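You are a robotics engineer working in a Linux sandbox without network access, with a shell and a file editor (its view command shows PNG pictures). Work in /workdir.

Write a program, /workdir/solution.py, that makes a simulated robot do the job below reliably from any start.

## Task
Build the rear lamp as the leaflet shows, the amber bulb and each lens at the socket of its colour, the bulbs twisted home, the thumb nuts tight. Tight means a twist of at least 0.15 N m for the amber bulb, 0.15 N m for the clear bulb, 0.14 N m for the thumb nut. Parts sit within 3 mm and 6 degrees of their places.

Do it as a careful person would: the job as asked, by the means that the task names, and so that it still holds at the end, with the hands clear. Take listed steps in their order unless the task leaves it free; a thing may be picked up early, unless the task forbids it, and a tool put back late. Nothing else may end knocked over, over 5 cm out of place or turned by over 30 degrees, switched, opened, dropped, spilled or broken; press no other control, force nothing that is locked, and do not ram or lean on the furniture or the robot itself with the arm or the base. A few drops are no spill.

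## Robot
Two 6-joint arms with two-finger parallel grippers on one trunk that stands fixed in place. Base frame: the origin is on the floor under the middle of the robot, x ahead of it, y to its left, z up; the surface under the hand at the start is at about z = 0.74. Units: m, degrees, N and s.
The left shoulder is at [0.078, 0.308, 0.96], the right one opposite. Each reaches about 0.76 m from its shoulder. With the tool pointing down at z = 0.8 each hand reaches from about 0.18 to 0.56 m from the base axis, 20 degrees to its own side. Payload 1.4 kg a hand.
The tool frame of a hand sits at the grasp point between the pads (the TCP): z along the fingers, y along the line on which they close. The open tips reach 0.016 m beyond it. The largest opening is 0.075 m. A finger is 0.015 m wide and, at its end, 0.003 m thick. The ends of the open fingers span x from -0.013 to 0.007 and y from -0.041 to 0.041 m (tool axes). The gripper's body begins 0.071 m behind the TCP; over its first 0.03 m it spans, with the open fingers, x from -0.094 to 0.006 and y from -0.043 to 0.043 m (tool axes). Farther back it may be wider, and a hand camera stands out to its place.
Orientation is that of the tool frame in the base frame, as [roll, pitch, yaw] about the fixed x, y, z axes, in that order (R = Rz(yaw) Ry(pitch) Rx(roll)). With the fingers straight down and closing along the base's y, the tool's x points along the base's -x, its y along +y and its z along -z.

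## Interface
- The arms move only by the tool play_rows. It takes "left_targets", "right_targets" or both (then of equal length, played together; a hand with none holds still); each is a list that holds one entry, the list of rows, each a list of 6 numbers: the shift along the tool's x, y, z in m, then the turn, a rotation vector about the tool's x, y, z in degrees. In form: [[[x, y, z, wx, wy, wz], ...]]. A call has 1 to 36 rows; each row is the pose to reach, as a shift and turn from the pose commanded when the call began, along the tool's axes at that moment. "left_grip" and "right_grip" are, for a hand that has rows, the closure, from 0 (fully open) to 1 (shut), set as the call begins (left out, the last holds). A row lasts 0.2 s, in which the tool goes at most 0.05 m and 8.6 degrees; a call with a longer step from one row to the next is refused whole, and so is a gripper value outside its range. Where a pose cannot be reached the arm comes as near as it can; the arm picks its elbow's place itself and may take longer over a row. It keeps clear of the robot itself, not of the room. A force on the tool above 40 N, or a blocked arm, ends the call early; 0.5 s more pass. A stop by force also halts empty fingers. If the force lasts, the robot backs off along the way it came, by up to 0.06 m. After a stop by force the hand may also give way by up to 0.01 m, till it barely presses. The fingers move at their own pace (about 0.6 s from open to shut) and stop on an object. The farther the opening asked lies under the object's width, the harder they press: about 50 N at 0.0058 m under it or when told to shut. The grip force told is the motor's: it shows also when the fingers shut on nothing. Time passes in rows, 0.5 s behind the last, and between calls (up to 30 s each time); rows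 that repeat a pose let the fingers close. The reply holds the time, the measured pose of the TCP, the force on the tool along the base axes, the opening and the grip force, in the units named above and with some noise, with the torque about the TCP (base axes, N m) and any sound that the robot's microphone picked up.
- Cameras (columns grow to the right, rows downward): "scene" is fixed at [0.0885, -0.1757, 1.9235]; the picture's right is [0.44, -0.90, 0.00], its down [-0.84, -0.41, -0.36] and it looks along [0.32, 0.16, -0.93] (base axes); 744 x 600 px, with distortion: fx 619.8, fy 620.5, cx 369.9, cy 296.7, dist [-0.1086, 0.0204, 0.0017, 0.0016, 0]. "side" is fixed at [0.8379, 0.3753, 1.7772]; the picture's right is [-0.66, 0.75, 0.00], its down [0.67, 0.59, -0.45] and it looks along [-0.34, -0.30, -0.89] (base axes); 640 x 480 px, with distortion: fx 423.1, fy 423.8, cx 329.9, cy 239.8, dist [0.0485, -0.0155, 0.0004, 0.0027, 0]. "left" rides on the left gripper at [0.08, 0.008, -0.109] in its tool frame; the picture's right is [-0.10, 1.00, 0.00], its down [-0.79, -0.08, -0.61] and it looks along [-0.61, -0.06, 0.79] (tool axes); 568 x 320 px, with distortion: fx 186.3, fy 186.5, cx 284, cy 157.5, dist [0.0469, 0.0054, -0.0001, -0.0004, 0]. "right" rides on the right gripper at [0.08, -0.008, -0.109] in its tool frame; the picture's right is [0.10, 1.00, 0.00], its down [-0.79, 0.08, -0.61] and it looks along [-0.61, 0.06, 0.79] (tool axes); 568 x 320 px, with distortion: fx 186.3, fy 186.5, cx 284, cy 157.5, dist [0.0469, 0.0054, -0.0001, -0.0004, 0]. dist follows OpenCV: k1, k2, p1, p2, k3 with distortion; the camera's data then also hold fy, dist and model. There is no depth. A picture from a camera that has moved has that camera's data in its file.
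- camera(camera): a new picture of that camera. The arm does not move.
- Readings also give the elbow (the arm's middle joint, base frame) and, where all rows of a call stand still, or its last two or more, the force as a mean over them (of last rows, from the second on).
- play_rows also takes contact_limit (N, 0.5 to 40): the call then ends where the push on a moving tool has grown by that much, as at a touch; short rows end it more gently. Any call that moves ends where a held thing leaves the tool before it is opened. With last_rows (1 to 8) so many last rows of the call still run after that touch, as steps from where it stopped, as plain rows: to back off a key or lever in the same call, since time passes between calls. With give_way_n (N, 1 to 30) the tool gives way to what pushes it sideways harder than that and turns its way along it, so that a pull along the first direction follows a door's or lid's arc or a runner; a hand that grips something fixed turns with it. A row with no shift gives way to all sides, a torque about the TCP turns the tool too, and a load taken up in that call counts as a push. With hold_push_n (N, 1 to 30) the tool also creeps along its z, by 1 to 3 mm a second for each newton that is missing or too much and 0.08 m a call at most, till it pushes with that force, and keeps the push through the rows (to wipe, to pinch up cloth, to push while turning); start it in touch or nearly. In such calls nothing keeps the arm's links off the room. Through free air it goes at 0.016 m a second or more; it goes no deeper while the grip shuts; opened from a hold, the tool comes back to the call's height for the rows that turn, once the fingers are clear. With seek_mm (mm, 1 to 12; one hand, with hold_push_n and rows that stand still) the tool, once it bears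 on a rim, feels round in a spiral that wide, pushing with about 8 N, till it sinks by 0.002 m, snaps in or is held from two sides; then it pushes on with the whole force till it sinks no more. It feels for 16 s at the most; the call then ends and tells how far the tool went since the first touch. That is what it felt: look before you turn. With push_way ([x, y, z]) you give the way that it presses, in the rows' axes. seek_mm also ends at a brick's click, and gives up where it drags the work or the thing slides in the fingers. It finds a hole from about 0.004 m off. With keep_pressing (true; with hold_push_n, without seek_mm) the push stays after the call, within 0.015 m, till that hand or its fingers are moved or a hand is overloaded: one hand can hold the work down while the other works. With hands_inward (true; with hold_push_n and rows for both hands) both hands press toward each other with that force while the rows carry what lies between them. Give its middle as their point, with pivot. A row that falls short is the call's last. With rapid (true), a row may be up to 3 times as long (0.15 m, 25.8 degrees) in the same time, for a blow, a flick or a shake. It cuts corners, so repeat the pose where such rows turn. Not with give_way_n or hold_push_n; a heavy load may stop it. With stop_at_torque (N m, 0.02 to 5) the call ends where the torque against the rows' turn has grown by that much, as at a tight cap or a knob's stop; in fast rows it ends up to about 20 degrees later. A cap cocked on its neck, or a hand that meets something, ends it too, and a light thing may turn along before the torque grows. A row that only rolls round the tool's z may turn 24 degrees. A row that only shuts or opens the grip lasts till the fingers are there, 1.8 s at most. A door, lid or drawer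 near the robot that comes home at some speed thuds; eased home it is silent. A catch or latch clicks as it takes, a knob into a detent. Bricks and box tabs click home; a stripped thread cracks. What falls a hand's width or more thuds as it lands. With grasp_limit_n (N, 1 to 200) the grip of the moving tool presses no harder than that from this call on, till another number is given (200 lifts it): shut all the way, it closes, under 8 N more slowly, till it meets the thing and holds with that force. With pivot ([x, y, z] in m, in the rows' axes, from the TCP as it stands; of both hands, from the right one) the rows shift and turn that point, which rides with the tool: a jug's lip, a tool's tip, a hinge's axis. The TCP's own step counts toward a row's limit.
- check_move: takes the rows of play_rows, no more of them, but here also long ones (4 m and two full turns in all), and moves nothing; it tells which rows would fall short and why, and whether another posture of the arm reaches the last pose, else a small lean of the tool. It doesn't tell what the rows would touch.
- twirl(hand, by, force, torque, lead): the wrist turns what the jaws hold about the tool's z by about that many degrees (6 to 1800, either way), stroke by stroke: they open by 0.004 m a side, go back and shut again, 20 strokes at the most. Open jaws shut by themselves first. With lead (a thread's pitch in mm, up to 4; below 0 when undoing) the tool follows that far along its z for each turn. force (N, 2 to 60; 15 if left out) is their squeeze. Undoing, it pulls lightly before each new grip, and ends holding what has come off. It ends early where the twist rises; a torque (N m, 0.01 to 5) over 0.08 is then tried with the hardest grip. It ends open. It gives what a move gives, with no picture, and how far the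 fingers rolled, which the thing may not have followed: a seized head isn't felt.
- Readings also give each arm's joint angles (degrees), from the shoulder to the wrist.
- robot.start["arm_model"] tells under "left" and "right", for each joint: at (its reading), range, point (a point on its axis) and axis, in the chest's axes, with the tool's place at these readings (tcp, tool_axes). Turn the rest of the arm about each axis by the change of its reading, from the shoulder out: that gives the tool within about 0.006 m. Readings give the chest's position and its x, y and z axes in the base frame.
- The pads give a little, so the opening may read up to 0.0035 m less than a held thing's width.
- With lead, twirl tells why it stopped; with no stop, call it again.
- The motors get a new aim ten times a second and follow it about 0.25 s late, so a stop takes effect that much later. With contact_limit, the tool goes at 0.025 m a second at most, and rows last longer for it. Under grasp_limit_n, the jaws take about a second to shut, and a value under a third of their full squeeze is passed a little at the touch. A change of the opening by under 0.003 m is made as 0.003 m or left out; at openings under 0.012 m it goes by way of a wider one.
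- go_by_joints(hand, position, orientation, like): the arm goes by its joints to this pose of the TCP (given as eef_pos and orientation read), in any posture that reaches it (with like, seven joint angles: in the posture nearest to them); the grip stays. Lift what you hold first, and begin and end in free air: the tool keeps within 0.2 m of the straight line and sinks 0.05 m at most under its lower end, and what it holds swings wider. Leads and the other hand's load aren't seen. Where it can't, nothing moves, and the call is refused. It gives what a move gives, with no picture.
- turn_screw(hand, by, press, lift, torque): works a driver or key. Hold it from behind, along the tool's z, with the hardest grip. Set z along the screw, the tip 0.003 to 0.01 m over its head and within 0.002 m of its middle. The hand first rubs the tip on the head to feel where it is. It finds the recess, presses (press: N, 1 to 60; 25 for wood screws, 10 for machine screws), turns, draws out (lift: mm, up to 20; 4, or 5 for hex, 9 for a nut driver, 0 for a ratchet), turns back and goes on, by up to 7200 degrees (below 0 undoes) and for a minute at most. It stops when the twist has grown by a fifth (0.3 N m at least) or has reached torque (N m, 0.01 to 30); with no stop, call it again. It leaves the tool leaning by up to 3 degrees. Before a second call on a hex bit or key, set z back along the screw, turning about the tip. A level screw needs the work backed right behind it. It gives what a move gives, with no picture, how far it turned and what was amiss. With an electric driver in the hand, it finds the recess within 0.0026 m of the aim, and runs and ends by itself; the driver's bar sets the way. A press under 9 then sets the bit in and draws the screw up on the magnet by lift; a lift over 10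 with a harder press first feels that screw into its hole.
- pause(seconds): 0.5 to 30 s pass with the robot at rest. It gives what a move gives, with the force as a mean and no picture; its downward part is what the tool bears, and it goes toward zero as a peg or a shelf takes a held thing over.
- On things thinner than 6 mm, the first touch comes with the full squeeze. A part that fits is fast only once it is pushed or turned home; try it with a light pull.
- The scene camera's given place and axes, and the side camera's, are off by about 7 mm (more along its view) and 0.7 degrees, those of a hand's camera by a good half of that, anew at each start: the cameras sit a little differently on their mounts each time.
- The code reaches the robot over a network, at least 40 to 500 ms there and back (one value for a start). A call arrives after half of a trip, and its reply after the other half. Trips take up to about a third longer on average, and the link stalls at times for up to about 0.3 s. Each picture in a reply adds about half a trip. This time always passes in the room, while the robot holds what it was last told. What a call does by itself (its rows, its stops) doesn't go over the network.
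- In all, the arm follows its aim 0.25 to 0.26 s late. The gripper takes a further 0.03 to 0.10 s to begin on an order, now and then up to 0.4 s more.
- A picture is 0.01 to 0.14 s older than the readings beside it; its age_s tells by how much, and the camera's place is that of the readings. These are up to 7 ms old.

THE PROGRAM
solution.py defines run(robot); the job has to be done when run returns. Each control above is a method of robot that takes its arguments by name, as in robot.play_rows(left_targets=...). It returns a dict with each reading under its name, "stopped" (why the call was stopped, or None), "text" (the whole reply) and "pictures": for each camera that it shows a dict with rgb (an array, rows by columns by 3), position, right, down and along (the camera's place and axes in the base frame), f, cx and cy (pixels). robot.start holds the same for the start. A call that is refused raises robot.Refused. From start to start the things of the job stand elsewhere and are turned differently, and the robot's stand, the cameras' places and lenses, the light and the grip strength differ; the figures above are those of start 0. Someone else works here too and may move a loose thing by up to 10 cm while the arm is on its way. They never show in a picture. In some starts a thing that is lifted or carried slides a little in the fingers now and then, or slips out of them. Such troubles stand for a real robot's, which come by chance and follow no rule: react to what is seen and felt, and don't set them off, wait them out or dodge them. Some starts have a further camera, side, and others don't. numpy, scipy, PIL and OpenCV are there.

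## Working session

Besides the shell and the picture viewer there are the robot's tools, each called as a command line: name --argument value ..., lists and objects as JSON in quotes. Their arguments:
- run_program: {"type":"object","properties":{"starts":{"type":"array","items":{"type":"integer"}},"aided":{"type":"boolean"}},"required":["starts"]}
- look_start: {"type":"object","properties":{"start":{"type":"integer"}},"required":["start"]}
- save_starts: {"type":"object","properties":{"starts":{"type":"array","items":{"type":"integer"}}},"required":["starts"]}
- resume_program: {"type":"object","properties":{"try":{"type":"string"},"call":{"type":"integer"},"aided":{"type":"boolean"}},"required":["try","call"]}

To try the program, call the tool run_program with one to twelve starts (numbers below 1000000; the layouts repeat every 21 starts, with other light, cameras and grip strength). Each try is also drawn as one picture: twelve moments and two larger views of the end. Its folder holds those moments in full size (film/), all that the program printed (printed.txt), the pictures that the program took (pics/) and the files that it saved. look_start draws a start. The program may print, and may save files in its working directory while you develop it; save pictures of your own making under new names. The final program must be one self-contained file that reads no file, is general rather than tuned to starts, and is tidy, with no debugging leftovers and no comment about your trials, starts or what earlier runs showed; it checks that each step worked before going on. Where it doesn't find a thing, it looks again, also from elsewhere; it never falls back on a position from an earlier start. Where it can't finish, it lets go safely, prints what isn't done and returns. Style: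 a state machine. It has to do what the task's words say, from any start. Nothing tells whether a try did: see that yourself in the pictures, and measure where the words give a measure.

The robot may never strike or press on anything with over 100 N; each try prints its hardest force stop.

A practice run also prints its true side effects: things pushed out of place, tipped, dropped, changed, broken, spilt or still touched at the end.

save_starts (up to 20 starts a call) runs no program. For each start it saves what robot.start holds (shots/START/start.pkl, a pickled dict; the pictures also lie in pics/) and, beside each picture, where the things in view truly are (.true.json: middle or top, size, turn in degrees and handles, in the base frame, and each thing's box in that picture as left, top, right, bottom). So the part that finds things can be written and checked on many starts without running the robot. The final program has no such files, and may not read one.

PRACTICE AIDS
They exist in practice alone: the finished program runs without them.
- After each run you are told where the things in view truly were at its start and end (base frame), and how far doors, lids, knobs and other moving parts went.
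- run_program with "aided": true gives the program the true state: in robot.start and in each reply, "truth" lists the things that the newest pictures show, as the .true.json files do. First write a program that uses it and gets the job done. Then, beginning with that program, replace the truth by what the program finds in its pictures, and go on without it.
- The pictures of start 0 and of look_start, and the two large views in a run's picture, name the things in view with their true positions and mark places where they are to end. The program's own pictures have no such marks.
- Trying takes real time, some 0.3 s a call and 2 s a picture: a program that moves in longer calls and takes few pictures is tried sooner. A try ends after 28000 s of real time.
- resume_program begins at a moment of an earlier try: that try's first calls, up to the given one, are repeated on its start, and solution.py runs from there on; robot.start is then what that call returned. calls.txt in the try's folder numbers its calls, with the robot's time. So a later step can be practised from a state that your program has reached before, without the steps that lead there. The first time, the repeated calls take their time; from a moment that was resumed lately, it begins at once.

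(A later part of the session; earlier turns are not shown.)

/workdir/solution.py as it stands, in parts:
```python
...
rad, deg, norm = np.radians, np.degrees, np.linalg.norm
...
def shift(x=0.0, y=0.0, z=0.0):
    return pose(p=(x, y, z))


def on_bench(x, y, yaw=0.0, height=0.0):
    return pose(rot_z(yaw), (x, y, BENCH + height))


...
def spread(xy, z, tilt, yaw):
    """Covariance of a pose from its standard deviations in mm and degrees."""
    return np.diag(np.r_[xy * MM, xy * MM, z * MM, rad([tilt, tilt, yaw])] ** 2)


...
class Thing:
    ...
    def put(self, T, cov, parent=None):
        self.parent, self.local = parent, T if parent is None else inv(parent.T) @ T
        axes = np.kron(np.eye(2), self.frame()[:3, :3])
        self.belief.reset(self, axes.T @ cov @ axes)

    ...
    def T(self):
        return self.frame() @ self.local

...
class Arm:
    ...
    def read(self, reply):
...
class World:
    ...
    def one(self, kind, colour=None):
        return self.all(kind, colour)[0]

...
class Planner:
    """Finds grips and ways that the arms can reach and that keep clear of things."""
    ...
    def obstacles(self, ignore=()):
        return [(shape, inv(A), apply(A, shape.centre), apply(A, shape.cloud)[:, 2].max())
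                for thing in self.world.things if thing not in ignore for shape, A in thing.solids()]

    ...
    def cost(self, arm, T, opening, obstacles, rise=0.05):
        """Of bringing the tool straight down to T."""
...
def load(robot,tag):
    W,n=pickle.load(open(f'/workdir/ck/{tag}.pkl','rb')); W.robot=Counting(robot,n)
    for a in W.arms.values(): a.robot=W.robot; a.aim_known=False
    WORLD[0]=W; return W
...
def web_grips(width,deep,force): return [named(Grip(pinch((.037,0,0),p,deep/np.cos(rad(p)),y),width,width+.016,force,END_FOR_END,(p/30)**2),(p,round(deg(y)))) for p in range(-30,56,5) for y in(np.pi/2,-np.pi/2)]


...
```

```bash
cd /workdir; cat src/p6_plan.py exp/common.py exp/x7.py; cat build.py last.sh lib.py
```

```text
# ---------------------------------------------------------------- planning

ALL_ROUND = [pose(rot_z(a)) for a in rad(np.arange(0, 360, 10))]
END_FOR_END = [np.eye(4), pose(rot_z(np.pi))]
RAISE = rad([0, -10, 0, 10, 0, 0])
TIP = np.array([(FINGER_FRONT, 0, FINGER[0, 0]), (FINGER[0, 1], 0, FINGER[0, 0])])


def box(xs, ys, zs, step):
    axes = [np.linspace(a, b, int(np.ceil((b - a) / step)) + 1) for a, b in (xs, ys, zs)]
    P = np.array(list(itertools.product(*axes)))
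    return P[((P == P.min(0)) | (P == P.max(0))).any(1)] * MM


@functools.cache
def gripper_cloud(millimetres):
    """Points on fingers, body and camera in the tool frame, at an opening."""
    points = [box((-94, 6), (-45, 45), (-101, -71), 15), box((-74, -14), (-30, 30), (-170, -110), 20),
              box((70, 103), (-22, 22), (-132, -100), 16), box((0, 60), (-10, 10), (-135, -120), 20)]
    for z in np.r_[16:-12:-4, -12:-72:-10] * MM:
        back, thick = (np.interp(-z, -FINGER[:, 0], FINGER[:, k]) for k in (1, 2))
        xs = np.linspace(back, FINGER_FRONT, 4 if z > -0.02 else 7)
        points.append([(x, sign * (millimetres * MM / 2 + t), z) for x in xs for t in (0, thick) for sign in (1, -1)])
    return np.vstack(points)


class Grip:
    """A way to hold a thing: the tool's pose in the thing's frame, and the turns that leave the thing alike."""

    def __init__(self, tool, width, opening, force, spins=ALL_ROUND, cost=0.0):
        self.tool, self.width, self.opening, self.force = tool, width, opening, force
        self.spins, self.cost = spins, cost


def pinch(point, pitch, depth, yaw=0.0):
    """The tool, leant by pitch, with the point of a thing between its pads and depth short of their tips."""
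    R = pointing_down(yaw, rad(pitch), yaw)
    return pose(R, point) @ shift(z=depth - FINGER[0, 0])


def pinch_above(point, pitch, yaw=0.0):
    """As pinch, with the lowest corner of the tips at the height of the point."""
    G = pinch(point, pitch, 4 * MM, yaw)
    return shift(z=point[2] - apply(G, TIP)[:, 2].min()) @ G


def posture_cost(q):
    """Grows as a posture nears the end of a joint; infinite beyond it."""
    if q is None:
        return np.inf
    room = np.minimum(q - JOINT_LOW, JOINT_HIGH - q)
    return np.inf if room.min() < rad(2) else (np.maximum(1 - room / rad(20), 0) ** 2).sum() * 2 + 0.05 * q[5] ** 2


class Planner:
    """Finds grips and ways that the arms can reach and that keep clear of things."""

    def __init__(self, world):
        self.world = world

    def obstacles(self, ignore=()):
        return [(shape, inv(A), apply(A, shape.centre), apply(A, shape.cloud)[:, 2].max())
                for thing in self.world.things if thing not in ignore for shape, A in thing.solids()]

    def clearance(self, P, obstacles, enough=0.02):
        least = min(enough, P[:, 2].min() - BENCH, self.world.wall_distance(P).min())
        for shape, to_shape, centre, top in obstacles:
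            near = P[P[:, 2] < top + least]
            near = near[norm(near - centre, axis=1) < shape.radius + least]
            if len(near):
                least = min(least, shape.distance(apply(to_shape, near)).min())
        return least

    def cost(self, arm, T, opening, obstacles, rise=0.05):
        """Of bringing the tool straight down to T."""
        if T[2, 2] > -0.3:
            return np.inf
        cost = max(posture_cost(arm.reading_for(shift(z=z) @ T)) for z in (0, rise))
        if cost == np.inf:
            return cost
        cloud = apply(T, gripper_cloud(round(opening / MM)))
        fingers = gripper_cloud(round(opening / MM))[:, 2] > -0.02
        tips, rest = self.clearance(cloud[fingers], obstacles), self.clearance(cloud[~fingers], obstacles)
        if tips < 0.5 * MM or rest < 5 * MM:
            return np.inf
        return cost + np.exp(-tips / (3 * MM)) * 3 + np.exp(-rest / (6 * MM)) * 6

    def best_spin(self, arm, grip, T, obstacles):
        options = [(self.cost(arm, T @ spin @ grip.tool, grip.opening, obstacles), spin) for spin in grip.spins]
        return min(options, key=lambda option: option[0])

    def transfers(self, thing, grips, goal, arms=None):
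        """All ways to carry a thing to the pose goal, cheapest first: cost, arm, grip, and spins at both ends."""
        obstacles, found = self.obstacles([thing]), []
        for arm, grip in itertools.product(arms or self.world.arms.values(), grips):
            first, spin = self.best_spin(arm, grip, thing.T, obstacles)
            if first < np.inf:
                last, end_spin = self.best_spin(arm, grip, goal, obstacles)
                if last < np.inf:
                    found.append((first + last + grip.cost, arm, grip, spin, end_spin))
        return sorted(found, key=lambda way: way[0])

    def route(self, arm, goal):
        """Postures that lead to the readings goal over all things."""
        cloud = gripper_cloud(round(arm.width / MM))
        if arm.held:
            cloud = np.vstack([cloud, apply(arm.held.local, arm.held.cloud())])
        obstacles = self.obstacles([arm.held])

        def room(q):
            return self.clearance(apply(arm.tool_at(q), cloud), obstacles, 0.025)

        wanted, tried = min(room(arm.q), room(goal)) - 3 * MM, []
        for k in (0, 0.5, 1, 1.5, 2.2, 3):
            stops = [np.clip(q + k * RAISE, JOINT_LOW, JOINT_HIGH) for q in (arm.q, goal)] * (k > 0)
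            stops = [arm.q] + stops + [goal]
            rooms = [room(a + t * (b - a)) - (wanted if norm(b - a) < 0.5 else max(wanted, 0.02 * np.sin(np.pi * t)))
                     for a, b in itertools.pairwise(stops) for t in np.linspace(0, 1, int(norm(b - a) / 0.07) + 2)]
            tried.append((min(rooms), stops[1:]))
            if min(rooms) >= 0:
                break
        return max(tried, key=lambda way: way[0])[1]


import pickle,sys
np.set_printoptions(precision=2,suppress=True,linewidth=200)
LOG=open('log.txt','w')
def say(*a): print(*a,file=LOG,flush=True)
def overlay(view,sets,k=3,box=None):
    im=cv2.resize((255*(view.rgb[...,::-1]/255.)**0.75).astype(np.uint8),None,fx=k,fy=k,interpolation=cv2.INTER_CUBIC)
    for pts,col in sets:
        for u in pts: cv2.circle(im,tuple(np.round((u+0.5)*k-0.5).astype(int)),0,col,-1)
    return im
class Counting:
    def __init__(s,robot,n=0): s.r,s.n,s.start,s.Refused,s.truth=robot,n,robot.start,robot.Refused,[]
    def __getattr__(s,k):
        if k.startswith('_'): raise AttributeError(k)
        f=getattr(s.r,k)
        def g(**kw):
            s.n+=1; r=f(**kw)
            if r.get('truth'): s.truth=r['truth']
            return r
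        return g
import types
sys.modules['sol']=types.ModuleType('sol')
for _k,_v in list(globals().items()):
    if isinstance(_v,type) and _v.__module__==__name__: _v.__module__='sol'; setattr(sys.modules['sol'],_k,_v)
def save(W,tag):
    r=W.robot; W.robot=None
    for a in W.arms.values(): a.robot=None
    pickle.dump((W,r.n),open(f'/workdir/ck/{tag}.pkl','wb')); W.robot=r
    for a in W.arms.values(): a.robot=r
    say('CHECKPOINT',tag,'call',r.n); print('CHECKPOINT',tag,'call',r.n)
def load(robot,tag):
    W,n=pickle.load(open(f'/workdir/ck/{tag}.pkl','rb')); W.robot=Counting(robot,n)
    for a in W.arms.values(): a.robot=W.robot; a.aim_known=False
    WORLD[0]=W; return W
def truth(W,*names):
    W.robot.camera(camera='scene'); T=list(W.robot.truth)
    for c in('side',):
        try: W.robot.camera(camera=c); T+=[t for t in W.robot.truth if t not in T]
        except Exception: pass
    out=[t for t in T if any(n in t['name'] for n in names)]
    say('   truth',' | '.join(f"{t['name']} {t['centre']} {t['yaw']} t{t['tilt']}" for t in out)); return out
def look(W,a,tag=None,only=None):
    v=W.picture(a); o=[]; marks=[]
    for t in (only or sorted(W.things,key=lambda t:-t.shape.radius)):
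        if not only and(v.shows(apply(t.T,t.cloud())).mean()<.4 or norm(t.middle()-v.T[:3,3])>(.45 if t.shape.radius>.1 else .3))or(t.kind=='reflector' and t.T[2,3]>.745): continue
        s=W.sight(a,v,t); d=gap(t.T,s.T)
        if s.good(.55,12): W.take_in(a,v,t,s); marks.append(t)
        o.append(f'{t.name} {s.fit:.2f}/{s.length:.0f} {d[:3]*1e3}')
    say('look',tag,' | '.join(o))
    if tag:
        v.T=a.camera(a.errors); cv2.imwrite(f'L_{tag}.png',overlay(v,[(Contour(v,t.parts,t.T).at,(0,255,0)) for t in W.things if t in marks],2))
    return v
def brief(a,tag=''):
    r=a.reply; lines=[l for l in r['text'].split('\n') if not l.startswith(('stops so far','time_s','left_','right_','chest','truth','left joints','right joints'))]
    say(tag,'p',a.T[:3,3]*1e3,'F',a.force,'M',a.moment,'w',round(a.width*1e3,1),a.squeeze,' '.join(lines)[:900])
def down(x,y,z,yaw=0,lean=0,to=0): return pose(pointing_down(rad(yaw),rad(lean),rad(to)),(x,y,z))
def go(a,T,speed=.2): a.travel(Planner(WORLD[0]).route(a,a.reading_for(T)),speed)
WORLD=[None]
def world0(robot):
    W=World(Counting(robot)); c=spread(1,.3,.1,.5)
    W.add('housing',housing_parts(),on_bench(.4634,-.1103,rad(172.8)),c); W.add('seal',SEAL,on_bench(.6495,.3061,rad(-89),.017),c); W.add('bezel',BEZEL,on_bench(.584,-.3714,rad(-100.7),.017),c)
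    c=spread(.5,.2,.1,.1)
    for k,p in(('red',(.444,-.245)),('amber',(.442,-.479)),('clear',(.427,-.356))): W.add('lens',LENS[k],on_bench(*p),c,k)
    for p in((.479,.098),(.584,.096),(.579,-.001)): W.add('reflector',REFLECTOR,on_bench(*p),c)
    for p in((.36,-.216),(.349,-.401)): W.add('nut',NUT,on_bench(*p),c)
    W.add('rblock',REFLECTOR_BLOCK,on_bench(.4777,.3062,rad(-90)),spread(1,.3,.1,.5)); W.add('bblock',BULB_BLOCK,on_bench(.3833,.2763,rad(-90)),spread(1,.3,.1,.5))
    WORLD[0]=W; return W
PARK={h:down(.22,SIDE[h]*.5,.96) for h in HANDS}

def snap(W,a,tag):
    p=W.robot.camera(camera=a.hand)['pictures'][a.hand]; pickle.dump((p,a.camera(a.errors),a.T,a.width),open(f'S_{tag}.pkl','wb')); cv2.imwrite(f'S_{tag}.png',p['rgb'][...,::-1])

def pick(W,t,grips,goal,tag,arms=None,see=True):
    ways=Planner(W).transfers(t,grips,goal,arms); say('ways',[(round(w[0],1),w[1].hand[0],w[2].name) for w in ways[:8]])
    _,a,g,s0,s1=ways[0]
    def G(): return t.T@s0@g.tool
    a.set_grip(g.opening); go(a,shift(z=.05)@G()); look(W,a,tag+'a'); snap(W,a,tag+'a'); a.glide(shift(z=.022)@G()); 
    if see: look(W,a,tag+'b',[t])
    snap(W,a,tag+'b'); a.glide(G(),.04); brief(a,f'at {gap(G(),a.T)[:3]*1e3}'); a.set_grip(0,g.force); brief(a,'grip')
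    t.put(t.T@s0,spread(1,1,2,2),a); a.held=t; a.glide(shift(z=.05)@a.T); brief(a,'lifted'); snap(W,a,tag+'c')
    return a,g,s1
def named(g,n): g.name=n; return g

def lying(x,y,h,tilt=82):
    """globe centre over x,y; h = heading from cap to globe"""
    R=rot_z(h)@rot_y(rad(tilt)); return pose(R,np.array([x,y,BENCH+.013])-R[:,2]*GLOBE)
def web_grips(width,deep,force): return [named(Grip(pinch((.037,0,0),p,deep/np.cos(rad(p)),y),width,width+.016,force,END_FOR_END,(p/30)**2),(p,round(deg(y)))) for p in range(-30,56,5) for y in(np.pi/2,-np.pi/2)]
def run(robot):
    W=load(robot,'twisted0'); L,R=W.arms['left'],W.arms['right']; H=W.one('housing'); t=W.one('seal')
    H.put(on_bench(.395,-.0325,rad(66)),spread(2,.3,.1,1))
    a,g,s1=pick(W,t,web_grips(.0196,.003,25),H.T@shift(0,0,.046),'s',[L])
    look(W,a,'held',[t]); say('in hand',gap(inv(g.tool),t.local)*[1e3,1e3,1e3,57,57,57]); truth(W,'seal')
    def target(z): return H.T@shift(0,0,z)@s1@inv(t.local)
    go(a,target(.085),.1); look(W,a,'p1',[H,t]); a.glide(target(.066),.03); look(W,a,'p2',[H,t]); a.glide(target(.054),.03); look(W,a,'p3',[H,t]); say('q',deg(a.q))
    save(W,'sealover0')
    for z in(.050,.046):
        a.glide(target(z),.03); brief(a,f'z{z} err {gap(target(z),a.T)[:3]*1e3}')
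    look(W,a,'f',[H,t]); say(gap(H.T@s1,t.T)*[1e3,1e3,1e3,57,57,57]); truth(W,'seal','housing'); a.set_grip(.026); a.held=None; snap(W,a,'g'); a.glide(shift(z=.04)@a.T); snap(W,a,'h'); t.put(H.T@shift(0,0,.028),spread(1,3,1,1),H); go(a,PARK[a.hand])
    truth(W,'seal','housing')
    save(W,'seal0')
import glob,sys
parts=[open(f).read() for f in sorted(glob.glob('/workdir/src/p*.py'))]
s=''.join(parts).rstrip()+'\n'
for f in sys.argv[1:]: s+='\n\n'+open(f).read()
open('/workdir/solution.py','w').write(s); compile(s,'solution.py','exec'); print(len(s.splitlines()),'lines')
d=$(ls -d runs/* | tail -1); echo $d; cat $d/log.txt | cut -c1-${1:-300}
import glob
for f in sorted(glob.glob('/workdir/src/p*.py')): exec(compile(open(f).read(),f,'exec'),globals())
import pickle
from mont import montage
np.set_printoptions(precision=2,suppress=True,linewidth=200)
def overlay(view,sets,k=3,box=None):
    im=cv2.resize((255*(view.rgb[...,::-1]/255.)**0.75).astype(np.uint8),None,fx=k,fy=k,interpolation=cv2.INTER_CUBIC)
    for pts,col in sets:
        for u in pts: cv2.circle(im,tuple(np.round((u+0.5)*k-0.5).astype(int)),1 if k>2.5 else 0,col,-1)
    if box is not None:
        im=cv2.copyMakeBorder(im,600,600,600,600,0); x,y,w,h=[int(b*k) for b in box]; im=im[600+y-h:600+y+h,600+x-w:600+x+w]
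    return im
```

```bash
cd /workdir; cat tab.py mont.py looks.py; ls runs ck; python3 tab.py | cut -c1-260 | head -70
```

```text
import json,glob,pickle,sys
def truth(s):
    T={}
    for f in sorted(glob.glob(f'shots/{s}/pics/*.true.json')):
        for t in json.load(open(f))['things']:
            T[(t['name'],tuple(t['centre']))]=t
    return sorted(T.values(),key=lambda t:t['name'])
if __name__=='__main__':
  for s in range(21):
    d=pickle.load(open(f'shots/{s}/start.pkl','rb'))
    print('START',s,list(d['pictures']), d['pictures']['scene']['position'], round(d['pictures']['scene']['f']), d['pictures']['scene']['rgb'].shape, 'L',d['left_eef_pos'],'R',d['right_eef_pos'], d['chest position'])
    print('  ',' | '.join(f"{t['name'].replace('reflector','refl').replace('thumb ','').replace('lamp ','')} {t['centre'][0]:.2f},{t['centre'][1]:.2f},{t['centre'][2]:.3f} {t['yaw']:.0f}"+(f" t{t['tilt']}" if t['tilt'] else '') for t in truth(s)))
import cv2, numpy as np, sys
def montage(ims, cols, out):
    h=max(i.shape[0] for i in ims); w=max(i.shape[1] for i in ims)
    rows=(len(ims)+cols-1)//cols
    M=np.zeros((rows*h,cols*w,3),np.uint8)
    for k,i in enumerate(ims):
        M[(k//cols)*h:(k//cols)*h+i.shape[0],(k%cols)*w:(k%cols)*w+i.shape[1]]=i
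    cv2.imwrite(out,M)
import sys,cv2,numpy as np,glob
from mont import montage
d=sorted(glob.glob('runs/*'))[-1]; k=float(sys.argv[1]); cols=int(sys.argv[2]); w,h=[2*int(x) for x in sys.argv[3].split('x')]; ims=[]
for t in sys.argv[4:]:
    if t[0]=='S': im=cv2.resize((255*(cv2.imread(f'{d}/S_{t[1:]}.png')/255.)**.75).astype(np.uint8),None,fx=2,fy=2,interpolation=cv2.INTER_CUBIC)
    else: im=cv2.imread(f'{d}/L_{t}.png')
    im=im[max(260-h//2,0):260+h//2,max(568-w//2,0):568+w//2]
    im=cv2.resize(im,None,fx=k/2,fy=k/2,interpolation=cv2.INTER_CUBIC); cv2.putText(im,t,(4,16),0,.6,(0,0,255),2); ims.append(im)
montage(ims,cols,'v/m1.png')
ck:
bulbs0.pkl
cal0.pkl
in0.pkl
moved0.pkl
ontop0.pkl
over0.pkl
refl0.pkl
twisted0.pkl

runs:
003_start0
004_start0
005_start0
005_start21
005_start42
006_start0
007_start0
008_start0
008_start5
008_start9
009_start0
010_start0
011_start0
012_start0
013_start0
014_start0
015_start0
016_start0
017_start0
018_start0
019_start0
START 0 ['scene', 'right', 'left', 'side'] [ 0.0885 -0.1757  1.9235] 620 (600, 744, 3) L [0.2899, 0.4234, 0.9676] R [0.3354, -0.2067, 0.9639] [0.0, -0.0003, 0.96]
   amber bulb 0.33,0.21,0.751 19 t82 | amber lens 0.44,-0.48,0.759 168 | blue seal 0.65,0.31,0.758 -89 | bulb block 0.38,0.28,0.748 -90 | chrome bezel 0.58,-0.37,0.760 -100 | clear bulb 0.31,0.30,0.751 114 t82 | clear bulb 0.32,0.42,0.751 124 t82 | clear lens 
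START 1 ['scene', 'right', 'left', 'side'] [0.135  0.1823 2.2319] 662 (600, 744, 3) L [0.3459, 0.1927, 0.9649] R [0.274, -0.4527, 0.9606] [0.0001, -0.0, 0.96]
   amber bulb 0.49,0.29,0.769 -94 | amber lens 0.54,-0.47,0.759 -112 | blue seal 0.74,0.27,0.758 -112 | bulb block 0.49,0.29,0.748 -94 | chrome bezel 0.69,-0.39,0.760 -90 | clear bulb 0.39,0.13,0.750 -118 t77 | clear bulb 0.46,0.42,0.751 -103 t82 | clear lens 
START 2 ['scene', 'right', 'left', 'side'] [ 0.187  -0.0736  1.932 ] 559 (600, 744, 3) L [0.2744, 0.4427, 0.9621] R [0.2478, -0.4799, 0.9609] [0.0, -0.0001, 0.9598]
   amber bulb 0.50,0.27,0.769 -85 | amber lens 0.54,-0.54,0.759 -12 | blue seal 0.73,0.32,0.758 -63 | bulb block 0.50,0.27,0.748 -85 | chrome bezel 0.70,-0.33,0.760 -97 | clear bulb 0.44,0.25,0.751 -111 t82 | clear bulb 0.47,0.47,0.751 114 t82 | clear lens 0.5
START 3 ['scene', 'right', 'left', 'side'] [ 0.0328 -0.0502  2.2975] 728 (600, 744, 3) L [0.2828, 0.4264, 0.9609] R [0.3123, -0.2411, 0.9635] [-0.0001, 0.0, 0.9601]
   amber bulb 0.27,0.22,0.751 36 t82 | amber lens 0.39,-0.56,0.759 -40 | blue seal 0.57,0.30,0.758 -93 | bulb block 0.33,0.23,0.748 -90 | chrome bezel 0.56,-0.37,0.760 -93 | clear bulb 0.33,0.06,0.751 -77 t82 | clear bulb 0.33,0.28,0.769 -90 | clear lens 0.44,
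START 4 ['scene', 'right', 'left', 'side'] [ 0.146  -0.3006  2.241 ] 691 (600, 744, 3) L [0.2888, 0.4263, 1.0148] R [0.3206, -0.2298, 0.9627] [-0.0, -0.0001, 0.96]
   amber bulb 0.42,0.10,0.751 -74 t82 | amber lens 0.54,-0.59,0.759 104 | blue seal 0.67,0.23,0.758 -88 | bulb block 0.48,0.18,0.748 -90 | chrome bezel 0.71,-0.49,0.760 -107 | clear bulb 0.43,0.01,0.751 123 t82 | clear bulb 0.44,0.18,0.751 15 t82 | clear lens 
START 5 ['scene', 'right', 'left', 'side'] [ 0.2748 -0.1145  1.9707] 578 (600, 744, 3) L [0.2669, 0.4625, 0.9934] R [0.2594, -0.4649, 0.9613] [-0.0, -0.0001, 0.96]
   amber bulb 0.37,0.24,0.751 101 t82 | amber lens 0.46,-0.53,0.759 -139 | blue seal 0.77,0.27,0.758 -116 | bulb block 0.45,0.22,0.748 -99 | chrome bezel 0.67,-0.38,0.760 -85 | clear bulb 0.36,0.18,0.751 93 t82 | clear bulb 0.46,0.27,0.769 -99 | clear lens 0.5
START 6 ['scene', 'right', 'left', 'side'] [ 0.2233 -0.2527  1.9101] 548 (600, 744, 3) L [0.2584, 0.4642, 0.9598] R [0.2621, -0.4596, 0.9607] [-0.0001, -0.0, 0.96]
   amber bulb 0.48,0.25,0.751 -14 t82 | amber lens 0.42,-0.46,0.759 -106 | blue seal 0.69,0.36,0.758 -78 | bulb block 0.43,0.28,0.748 -90 | chrome bezel 0.64,-0.38,0.760 -88 | clear bulb 0.38,0.12,0.751 -98 t82 | clear bulb 0.43,0.33,0.769 -90 | clear lens 0.5
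START 7 ['scene', 'right', 'left', 'side'] [ 0.1841 -0.216   1.8795] 618 (600, 744, 3) L [0.2344, 0.4938, 0.9619] R [0.2844, -0.4305, 0.9606] [-0.0, -0.0, 0.9603]
   amber bulb 0.41,0.36,0.751 33 t82 | amber lens 0.63,-0.42,0.759 86 | blue seal 0.71,0.41,0.758 -95 | bulb block 0.48,0.38,0.748 -90 | chrome bezel 0.69,-0.20,0.760 -88 | clear bulb 0.42,0.28,0.751 179 t82 | clear bulb 0.41,0.47,0.751 144 t82 | clear lens 0.
START 8 ['scene', 'right', 'left', 'side'] [0.0028 0.2401 2.2364] 728 (600, 744, 3) L [0.3162, 0.1063, 0.9643] R [0.2497, -0.4752, 0.9615] [-0.0001, -0.0001, 0.9601]
   amber bulb 0.33,0.15,0.751 91 t82 | amber lens 0.46,-0.45,0.759 -179 | blue seal 0.58,0.37,0.758 -85 | bulb block 0.41,0.30,0.748 -87 | chrome bezel 0.60,-0.39,0.760 -92 | clear bulb 0.41,0.17,0.751 20 t82 | clear bulb 0.41,0.36,0.769 -87 | clear lens 0.45,
START 9 ['scene', 'right', 'left', 'side'] [ 0.3215 -0.0575  1.9372] 553 (600, 744, 3) L [0.2687, 0.4497, 0.9612] R [0.2558, -0.4738, 0.96] [0.0001, 0.0001, 0.96]
   amber bulb 0.42,0.34,0.751 -117 t82 | amber lens 0.48,-0.48,0.759 52 | blue seal 0.71,0.34,0.758 -96 | bulb block 0.48,0.28,0.748 -90 | chrome bezel 0.73,-0.38,0.760 -94 | clear bulb 0.46,0.12,0.751 -177 t82 | clear bulb 0.49,0.45,0.751 -49 t82 | clear lens
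START 10 ['scene', 'right', 'left', 'side'] [ 0.2204 -0.1554  1.9277] 582 (600, 744, 3) L [0.32, 0.1004, 0.9641] R [0.3495, -0.1807, 0.9639] [-0.0001, -0.0001, 0.9601]
   amber bulb 0.32,0.11,0.751 -141 t82 | amber lens 0.39,-0.45,0.759 -86 | blue seal 0.60,0.24,0.758 -103 | bulb block 0.38,0.18,0.748 -90 | chrome bezel 0.57,-0.46,0.760 -91 | clear bulb 0.43,-0.11,0.751 -78 t82 | clear bulb 0.34,0.20,0.751 -95 t81 | clear le
START 11 ['scene', 'right', 'left', 'side'] [ 0.0401 -0.0289  2.222 ] 728 (600, 744, 3) L [0.2511, 0.4778, 0.9606] R [0.2734, -0.4476, 0.9615] [0.0, 0.0001, 0.96]
   amber bulb 0.41,0.31,0.751 64 t82 | amber lens 0.57,-0.36,0.759 -87 | blue seal 0.70,0.44,0.758 -93 | bulb block 0.48,0.38,0.748 -90 | chrome bezel 0.67,-0.28,0.760 -91 | clear bulb 0.53,0.18,0.751 -57 t82 | clear bulb 0.42,0.43,0.751 25 t82 | clear lens 0.
START 12 ['scene', 'right', 'left', 'side'] [0.2181 0.125  2.2573] 728 (600, 744, 3) L [0.2848, 0.4253, 1.0055] R [0.3486, -0.2597, 0.964] [-0.0, 0.0, 0.9601]
   amber bulb 0.42,0.23,0.751 -179 t82 | amber lens 0.55,-0.44,0.759 -135 | blue seal 0.70,0.32,0.758 -98 | bulb block 0.48,0.28,0.748 -90 | chrome bezel 0.71,-0.39,0.760 -97 | clear bulb 0.45,0.14,0.751 97 t82 | clear bulb 0.42,0.31,0.751 73 t82 | clear lens 
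START 13 ['scene', 'right', 'left', 'side'] [0.1429 0.5623 2.189 ] 628 (600, 744, 3) L [0.3117, 0.24, 0.9963] R [0.3051, -0.3851, 0.9625] [0.0, 0.0001, 0.9601]
   amber bulb 0.29,0.35,0.749 123 t75 | amber lens 0.43,-0.37,0.759 -73 | blue seal 0.59,0.44,0.758 -91 | bulb block 0.38,0.38,0.748 -90 | chrome bezel 0.67,-0.28,0.760 -111 | clear bulb 0.31,0.24,0.751 -95 t82 | clear bulb 0.32,0.43,0.751 -65 t82 | clear lens
START 14 ['scene', 'right', 'left', 'side'] [0.0634 0.2537 2.2779] 728 (600, 744, 3) L [0.298, 0.1543, 0.9978] R [0.2951, -0.1531, 0.9858] [0.0001, -0.0001, 0.9601]
   amber bulb 0.38,0.23,0.751 -53 t82 | amber lens 0.51,-0.51,0.759 3 | blue seal 0.70,0.35,0.758 -63 | bulb block 0.43,0.28,0.748 -90 | chrome bezel 0.67,-0.39,0.760 -87 | clear bulb 0.43,0.02,0.751 159 t82 | clear bulb 0.37,0.35,0.751 -45 t82 | clear lens 0.
START 15 ['scene', 'right', 'left', 'side'] [0.2829 0.3079 1.8756] 544 (600, 744, 3) L [0.3051, 0.2511, 0.9891] R [0.2919, -0.4119, 0.9914] [0.0001, 0.0, 0.96]
   amber bulb 0.43,0.38,0.769 -90 | amber lens 0.48,-0.36,0.759 -118 | blue seal 0.67,0.39,0.758 -102 | bulb block 0.43,0.38,0.748 -90 | chrome bezel 0.67,-0.20,0.760 -94 | clear bulb 0.37,0.37,0.751 -29 t82 | clear bulb 0.38,0.45,0.751 48 t82 | clear lens 0.5
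START 16 ['scene', 'right', 'left', 'side'] [ 0.3514 -0.0047  1.9304] 551 (600, 744, 3) L [0.2741, 0.4434, 0.9596] R [0.2488, -0.4846, 0.9611] [0.0002, 0.0001, 0.9601]
   amber bulb 0.49,0.25,0.769 -92 | amber lens 0.51,-0.44,0.759 21 | blue seal 0.67,0.33,0.758 -92 | bulb block 0.49,0.25,0.748 -92 | chrome bezel 0.70,-0.39,0.760 -96 | clear bulb 0.42,0.18,0.751 140 t82 | clear bulb 0.42,0.30,0.751 139 t82 | clear lens 0.55,
START 17 ['scene', 'right', 'left', 'side'] [0.2    0.1803 1.9267] 570 (600, 744, 3) L [0.2885, 0.4248, 0.9886] R [0.3461, -0.1876, 0.9638] [0.0, 0.0001, 0.96]
   amber bulb 0.33,0.22,0.751 -80 t82 | amber lens 0.40,-0.54,0.759 -75 | blue seal 0.59,0.32,0.758 -84 | bulb block 0.38,0.28,0.748 -90 | chrome bezel 0.59,-0.37,0.760 -99 | clear bulb 0.54,0.09,0.751 -53 t82 | clear bulb 0.34,0.33,0.751 98 t82 | clear lens 0
START 18 ['scene', 'right', 'left', 'side'] [0.2497 0.1873 1.9385] 500 (600, 744, 3) L [0.21, 0.5108, 1.0086] R [0.3, -0.4014, 0.9965] [0.0001, 0.0001, 0.96]
   amber bulb 0.38,0.44,0.751 -55 t82 | amber lens 0.45,-0.35,0.759 157 | blue seal 0.67,0.44,0.758 -92 | bulb block 0.43,0.38,0.748 -90 | chrome bezel 0.68,-0.28,0.760 -76 | clear bulb 0.39,0.34,0.751 91 t82 | clear bulb 0.38,0.52,0.751 117 t82 | clear lens 0
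START 19 ['scene', 'right', 'left', 'side'] [ 0.1267 -0.1262  1.9107] 559 (600, 744, 3) L [0.269, 0.4504, 0.9615] R [0.2542, -0.4736, 0.9601] [0.0, -0.0001, 0.96]
   amber bulb 0.45,0.09,0.751 -75 t82 | amber lens 0.55,-0.53,0.759 31 | blue seal 0.71,0.37,0.758 -85 | bulb block 0.48,0.28,0.748 -90 | chrome bezel 0.70,-0.38,0.760 -91 | clear bulb 0.60,0.16,0.751 28 t82 | clear bulb 0.43,0.36,0.751 -39 t82 | clear lens 0.
START 20 ['scene', 'right', 'left', 'side'] [ 0.256  -0.3291  1.8692] 569 (600, 744, 3) L [0.2843, 0.4328, 0.9813] R [0.3344, -0.2077, 0.9637] [-0.0, 0.0001, 0.9598]
   amber bulb 0.43,0.24,0.751 82 t82 | amber lens 0.53,-0.49,0.759 176 | blue seal 0.68,0.32,0.758 -92 | bulb block 0.48,0.28,0.748 -90 | chrome bezel 0.69,-0.31,0.760 -85 | clear bulb 0.41,0.15,0.751 -180 t82 | clear bulb 0.51,0.42,0.751 -131 t82 | clear lens
```

View /workdir/start0/pics/000_scene.png

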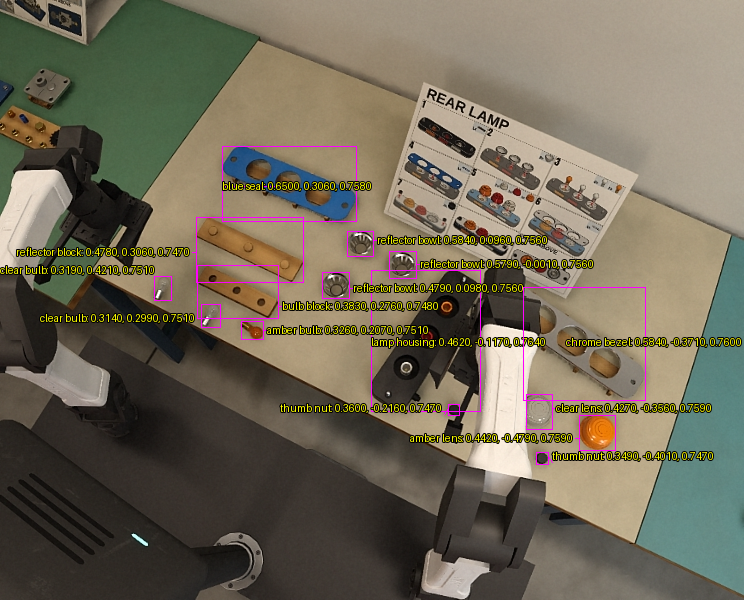

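```bash
cd /workdir; cat > off.py <<'E'
import os,sys,types
os.chdir('/workdir/v')
src=open('/workdir/solution.py').read()
exec(compile(src,'solution.py','exec'),globals())
class Fake:
    start=None; Refused=Exception
E
cat > d1.py <<'E'
exec(open('/workdir/off.py').read())
W=load(Fake(),'twisted0'); L,R=W.arms['left'],W.arms['right']; H=W.one('housing'); t=W.one('seal')
H.put(on_bench(.395,-.0325,rad(66)),spread(2,.3,.1,1))
P=Planner(W); ob=P.obstacles([t])
for x in W.things: print(x.name,x.T[:3,3]*1e3,x.parent and getattr(x.parent,'name','arm'))
for g in web_grips(.0196,.003,25):
    print(g.name,[round(P.cost(L,t.T@s@g.tool,g.opening,ob),1) for s in g.spins],[[round(P.cost(L,H.T@shift(0,0,z)@s@g.tool,g.opening,ob),1) for s in g.spins] for z in(.046,.05,.06)])
E
python3 d1.py
```

```text
housing [395.  -32.5 740. ] None
seal [649.93 306.16 757.13] None
bezel [ 583.44 -370.93  756.46] None
red lens [ 444.13 -244.56  740.05] None
amber lens [ 442. -479.  740.] None
clear lens [ 427.26 -356.95  740.11] None
reflector [ 364.9 -100.1  748. ] housing
reflector [395.  -32.5 748. ] housing
reflector [425.1  35.1 748. ] housing
nut [ 359.73 -216.12  740.  ] None
nut [ 349. -401.  740.] None
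rblock [478.53 307.36 740.34] None
bblock [383.07 277.63 740.15] None
amber bulb [328.95 232.51 747.11] None
clear bulb [394.97 -32.59 752.92] housing
clear bulb [294.32 416.67 747.34] None
(-30, 90) [inf, inf] [[inf, inf], [inf, inf], [inf, inf]]
(-30, -90) [inf, inf] [[inf, inf], [inf, inf], [inf, inf]]
(-25, 90) [inf, inf] [[inf, inf], [inf, inf], [inf, inf]]
(-25, -90) [inf, inf] [[inf, inf], [inf, inf], [inf, inf]]
(-20, 90) [inf, inf] [[inf, inf], [inf, inf], [inf, inf]]
(-20, -90) [inf, inf] [[inf, inf], [inf, inf], [inf, inf]]
(-15, 90) [inf, inf] [[inf, inf], [inf, inf], [inf, inf]]
(-15, -90) [inf, inf] [[inf, inf], [inf, inf], [inf, inf]]
(-10, 90) [inf, inf] [[inf, inf], [inf, inf], [inf, inf]]
(-10, -90) [inf, inf] [[inf, inf], [inf, inf], [inf, inf]]
(-5, 90) [inf, inf] [[inf, inf], [inf, inf], [inf, inf]]
(-5, -90) [inf, inf] [[inf, inf], [inf, inf], [inf, inf]]
(0, 90) [inf, inf] [[inf, inf], [inf, inf], [inf, inf]]
(0, -90) [inf, inf] [[inf, inf], [inf, inf], [inf, inf]]
(5, 90) [inf, inf] [[inf, inf], [inf, inf], [inf, inf]]
(5, -90) [inf, inf] [[np.float64(2.3), inf], [np.float64(2.0), inf], [np.float64(1.8), inf]]
(10, 90) [inf, inf] [[inf, np.float64(2.3)], [inf, np.float64(1.8)], [inf, np.float64(1.5)]]
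(10, -90) [inf, inf] [[np.float64(2.0), inf], [np.float64(1.2), inf], [np.float64(0.6), inf]]
(15, 90) [inf, inf] [[inf, np.float64(2.4)], [inf, np.float64(1.3)], [inf, np.float64(0.7)]]
(15, -90) [inf, inf] [[np.float64(2.4), inf], [np.float64(1.2), inf], [np.float64(0.6), inf]]
(20, 90) [inf, inf] [[inf, np.float64(2.7)], [inf, np.float64(1.4)], [inf, np.float64(0.7)]]
(20, -90) [inf, inf] [[np.float64(2.7), inf], [np.float64(1.3), inf], [np.float64(0.7), inf]]
(25, 90) [inf, inf] [[inf, inf], [inf, np.float64(1.4)], [inf, np.float64(0.8)]]
(25, -90) [inf, inf] [[inf, inf], [np.float64(1.3), inf], [np.float64(0.7), inf]]
(30, 90) [inf, inf] [[inf, inf], [inf, np.float64(1.5)], [inf, np.float64(0.8)]]
(30, -90) [inf, inf] [[inf, inf], [np.float64(1.3), inf], [np.float64(0.8), inf]]
(35, 90) [np.float64(0.3), inf] [[inf, inf], [inf, np.float64(1.5)], [inf, np.float64(0.9)]]
(35, -90) [inf, np.float64(0.3)] [[inf, inf], [np.float64(1.4), inf], [np.float64(0.8), inf]]
(40, 90) [np.float64(0.3), inf] [[inf, inf], [inf, np.float64(1.4)], [inf, np.float64(0.9)]]
(40, -90) [inf, np.float64(0.3)] [[inf, inf], [np.float64(1.4), inf], [np.float64(0.9), inf]]
(45, 90) [np.float64(0.6), inf] [[inf, inf], [inf, np.float64(1.7)], [inf, np.float64(1.0)]]
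(45, -90) [inf, np.float64(0.6)] [[inf, inf], [np.float64(1.7), inf], [np.float64(0.9), inf]]
(50, 90) [inf, inf] [[inf, inf], [inf, np.float64(1.8)], [inf, np.float64(1.0)]]
(50, -90) [inf, inf] [[inf, inf], [np.float64(1.8), inf], [np.float64(0.9), inf]]
(55, 90) [inf, inf] [[inf, inf], [inf, np.float64(1.9)], [inf, np.float64(1.1)]]
(55, -90) [inf, inf] [[inf, inf], [np.float64(1.9), inf], [np.float64(1.0), inf]]
```

```bash
cd /workdir; sed -i "s/H.T@shift(0,0,.046),'s'/H.T@shift(0,0,.05),'s'/" exp/x7.py; python3 build.py exp/common.py exp/x7.py
```

```text
1106 lines
```

resume_program --try "018_start0" --call 250 --aided true

```text
start 0: the program ran to its end; ended at 375 s after 33 calls; force stops 0; side effects: none; picture: runs/020_start0/film.png
truly, at the start (base frame, m): lamp housing middle [0.462, -0.117, 0.764], turned 173.0 degrees; reflector bowl middle [0.479, 0.098, 0.756], turned -64.0 degrees; amber lens middle [0.442, -0.479, 0.759], turned 168.0 degrees; reflector bowl middle [0.584, 0.096, 0.756], turned 13.0 degrees; red lens middle [0.444, -0.245, 0.759], turned 2.0 degrees; reflector bowl middle [0.579, -0.001, 0.756], turned -159.0 degrees; clear lens middle [0.427, -0.356, 0.759], turned -78.0 degrees; blue seal middle [0.65, 0.306, 0.758], turned -89.0 degrees; chrome bezel middle [0.584, -0.371, 0.76], turned -100.0 degrees; amber bulb middle [0.326, 0.207, 0.751], turned 19.0 degrees; clear bulb middle [0.314, 0.299, 0.751], turned 114.0 degrees; clear bulb middle [0.319, 0.421, 0.751], turned 124.0 degrees; thumb nut middle [0.36, -0.216, 0.747], turned -160.0 degrees; thumb nut middle [0.349, -0.401, 0.747], turned 122.0 degrees; bulb block middle [0.383, 0.276, 0.748], turned -90.0 degrees; reflector block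 middle [0.478, 0.306, 0.747], turned -90.0 degrees
truly, at the end (base frame, m): lamp housing middle [0.389, -0.03, 0.764], turned 66.0 degrees; reflector bowl middle [0.366, -0.101, 0.764], turned -109.0 degrees; amber lens middle [0.442, -0.479, 0.759], turned 168.0 degrees; reflector bowl middle [0.395, -0.033, 0.764], turned -42.0 degrees; red lens middle [0.444, -0.245, 0.759], turned 2.0 degrees; reflector bowl middle [0.424, 0.035, 0.764], turned -175.0 degrees; clear lens middle [0.427, -0.356, 0.759], turned -78.0 degrees; blue seal middle [0.395, -0.033, 0.771], turned -114.0 degrees; chrome bezel middle [0.584, -0.371, 0.76], turned -100.0 degrees; amber bulb middle [0.326, 0.207, 0.751], turned 19.0 degrees; clear bulb middle [0.395, -0.032, 0.777], turned 1.0 degrees; clear bulb middle [0.319, 0.421, 0.751], turned 124.0 degrees; thumb nut middle [0.36, -0.216, 0.747], turned -160.0 degrees; thumb nut middle [0.349, -0.401, 0.747], turned 122.0 degrees; bulb block middle [0.383, 0.276, 0.748], turned -90.0 degrees; reflector block middle [0.478, 0.306, 0.747], turned -90.0 degrees
CHECKPOINT sealover0 call 271
CHECKPOINT seal0 call 283
```

```bash
cd /workdir; sh last.sh 400; python3 looks.py 1.4 2 480x260 sa sb held p1 p3 f Sg Sh
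```

```text
runs/020_start0
ways [(np.float64(3.1), 'l', (35, -90)), (np.float64(3.2), 'l', (35, 90)), (np.float64(3.5), 'l', (40, -90)), (np.float64(3.5), 'l', (40, 90)), (np.float64(4.5), 'l', (45, 90)), (np.float64(4.5), 'l', (45, -90))]
look sa seal 1.00/674 [ 0.83  1.25 -1.78]
look sb seal 0.98/661 [-0.3  -0.33  0.07]
at [-1.87  1.28 -1.35] p [640.57 344.39 765.88] F [-1.2  0.8  1.7] M [-0.04  0.09  0.02] w 37.0 0.2 
grip p [642.44 344.52 766.27] F [-0.8  0.1  0.4] M [ 0.01 -0.05 -0.01] w 19.5 22.3 
lifted p [638.81 344.18 809.37] F [-1.   0.4 -2.5] M [-0.03 -0.05 -0.01] w 19.5 22.6 
look held seal 0.97/605 [-2.13  1.32 -1.07]
in hand [ 1.53 -0.15 -1.01 -0.17 -0.36 -0.49]
   truth blue seal [0.642, 0.307, 0.801] -89.0 t1 | seal rest [0.649, 0.306, 0.748] -89.0 t0
look p1 housing 0.85/354 [-0.07  0.15  1.44] | seal 0.98/606 [0.02 0.02 0.06]
look p2 housing 0.88/220 [0.4  0.1  0.72] | seal 0.95/606 [-0.08  0.02 -0.02]
look p3 housing 0.98/223 [ 0.03  0.23 -0.23] | seal 0.94/597 [ 0.   -0.06 -0.  ]
q [-41.93  35.91 103.37  13.41 -11.68 -14.67]
CHECKPOINT sealover0 call 271
z0.05 err [-0.03  0.62  0.97] p [405.82   4.55 801.44] F [0.1 0.  1.3] M [ 0.15  0.01 -0.03] w 19.5 22.5 
z0.046 err [ 0.76 -0.17  1.56] p [406.62   3.77 798.04] F [ 0.3 -0.6  2.2] M [0.12 0.02 0.  ] w 19.5 22.5 
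look f housing 0.95/212 [-0.44  0.36 -0.35] | seal 0.95/584 [ 0.03 -0.07 -0.04]
[ 1.22 -0.48 47.84 -0.04 -0.21 -0.03]
   truth lamp housing [0.389, -0.03, 0.764] 66.0 t0 | blue seal [0.397, -0.033, 0.79] -114.0 t0
   truth lamp housing [0.389, -0.03, 0.764] 66.0 t0 | blue seal [0.395, -0.033, 0.771] -114.0 t0
CHECKPOINT seal0 call 283
```

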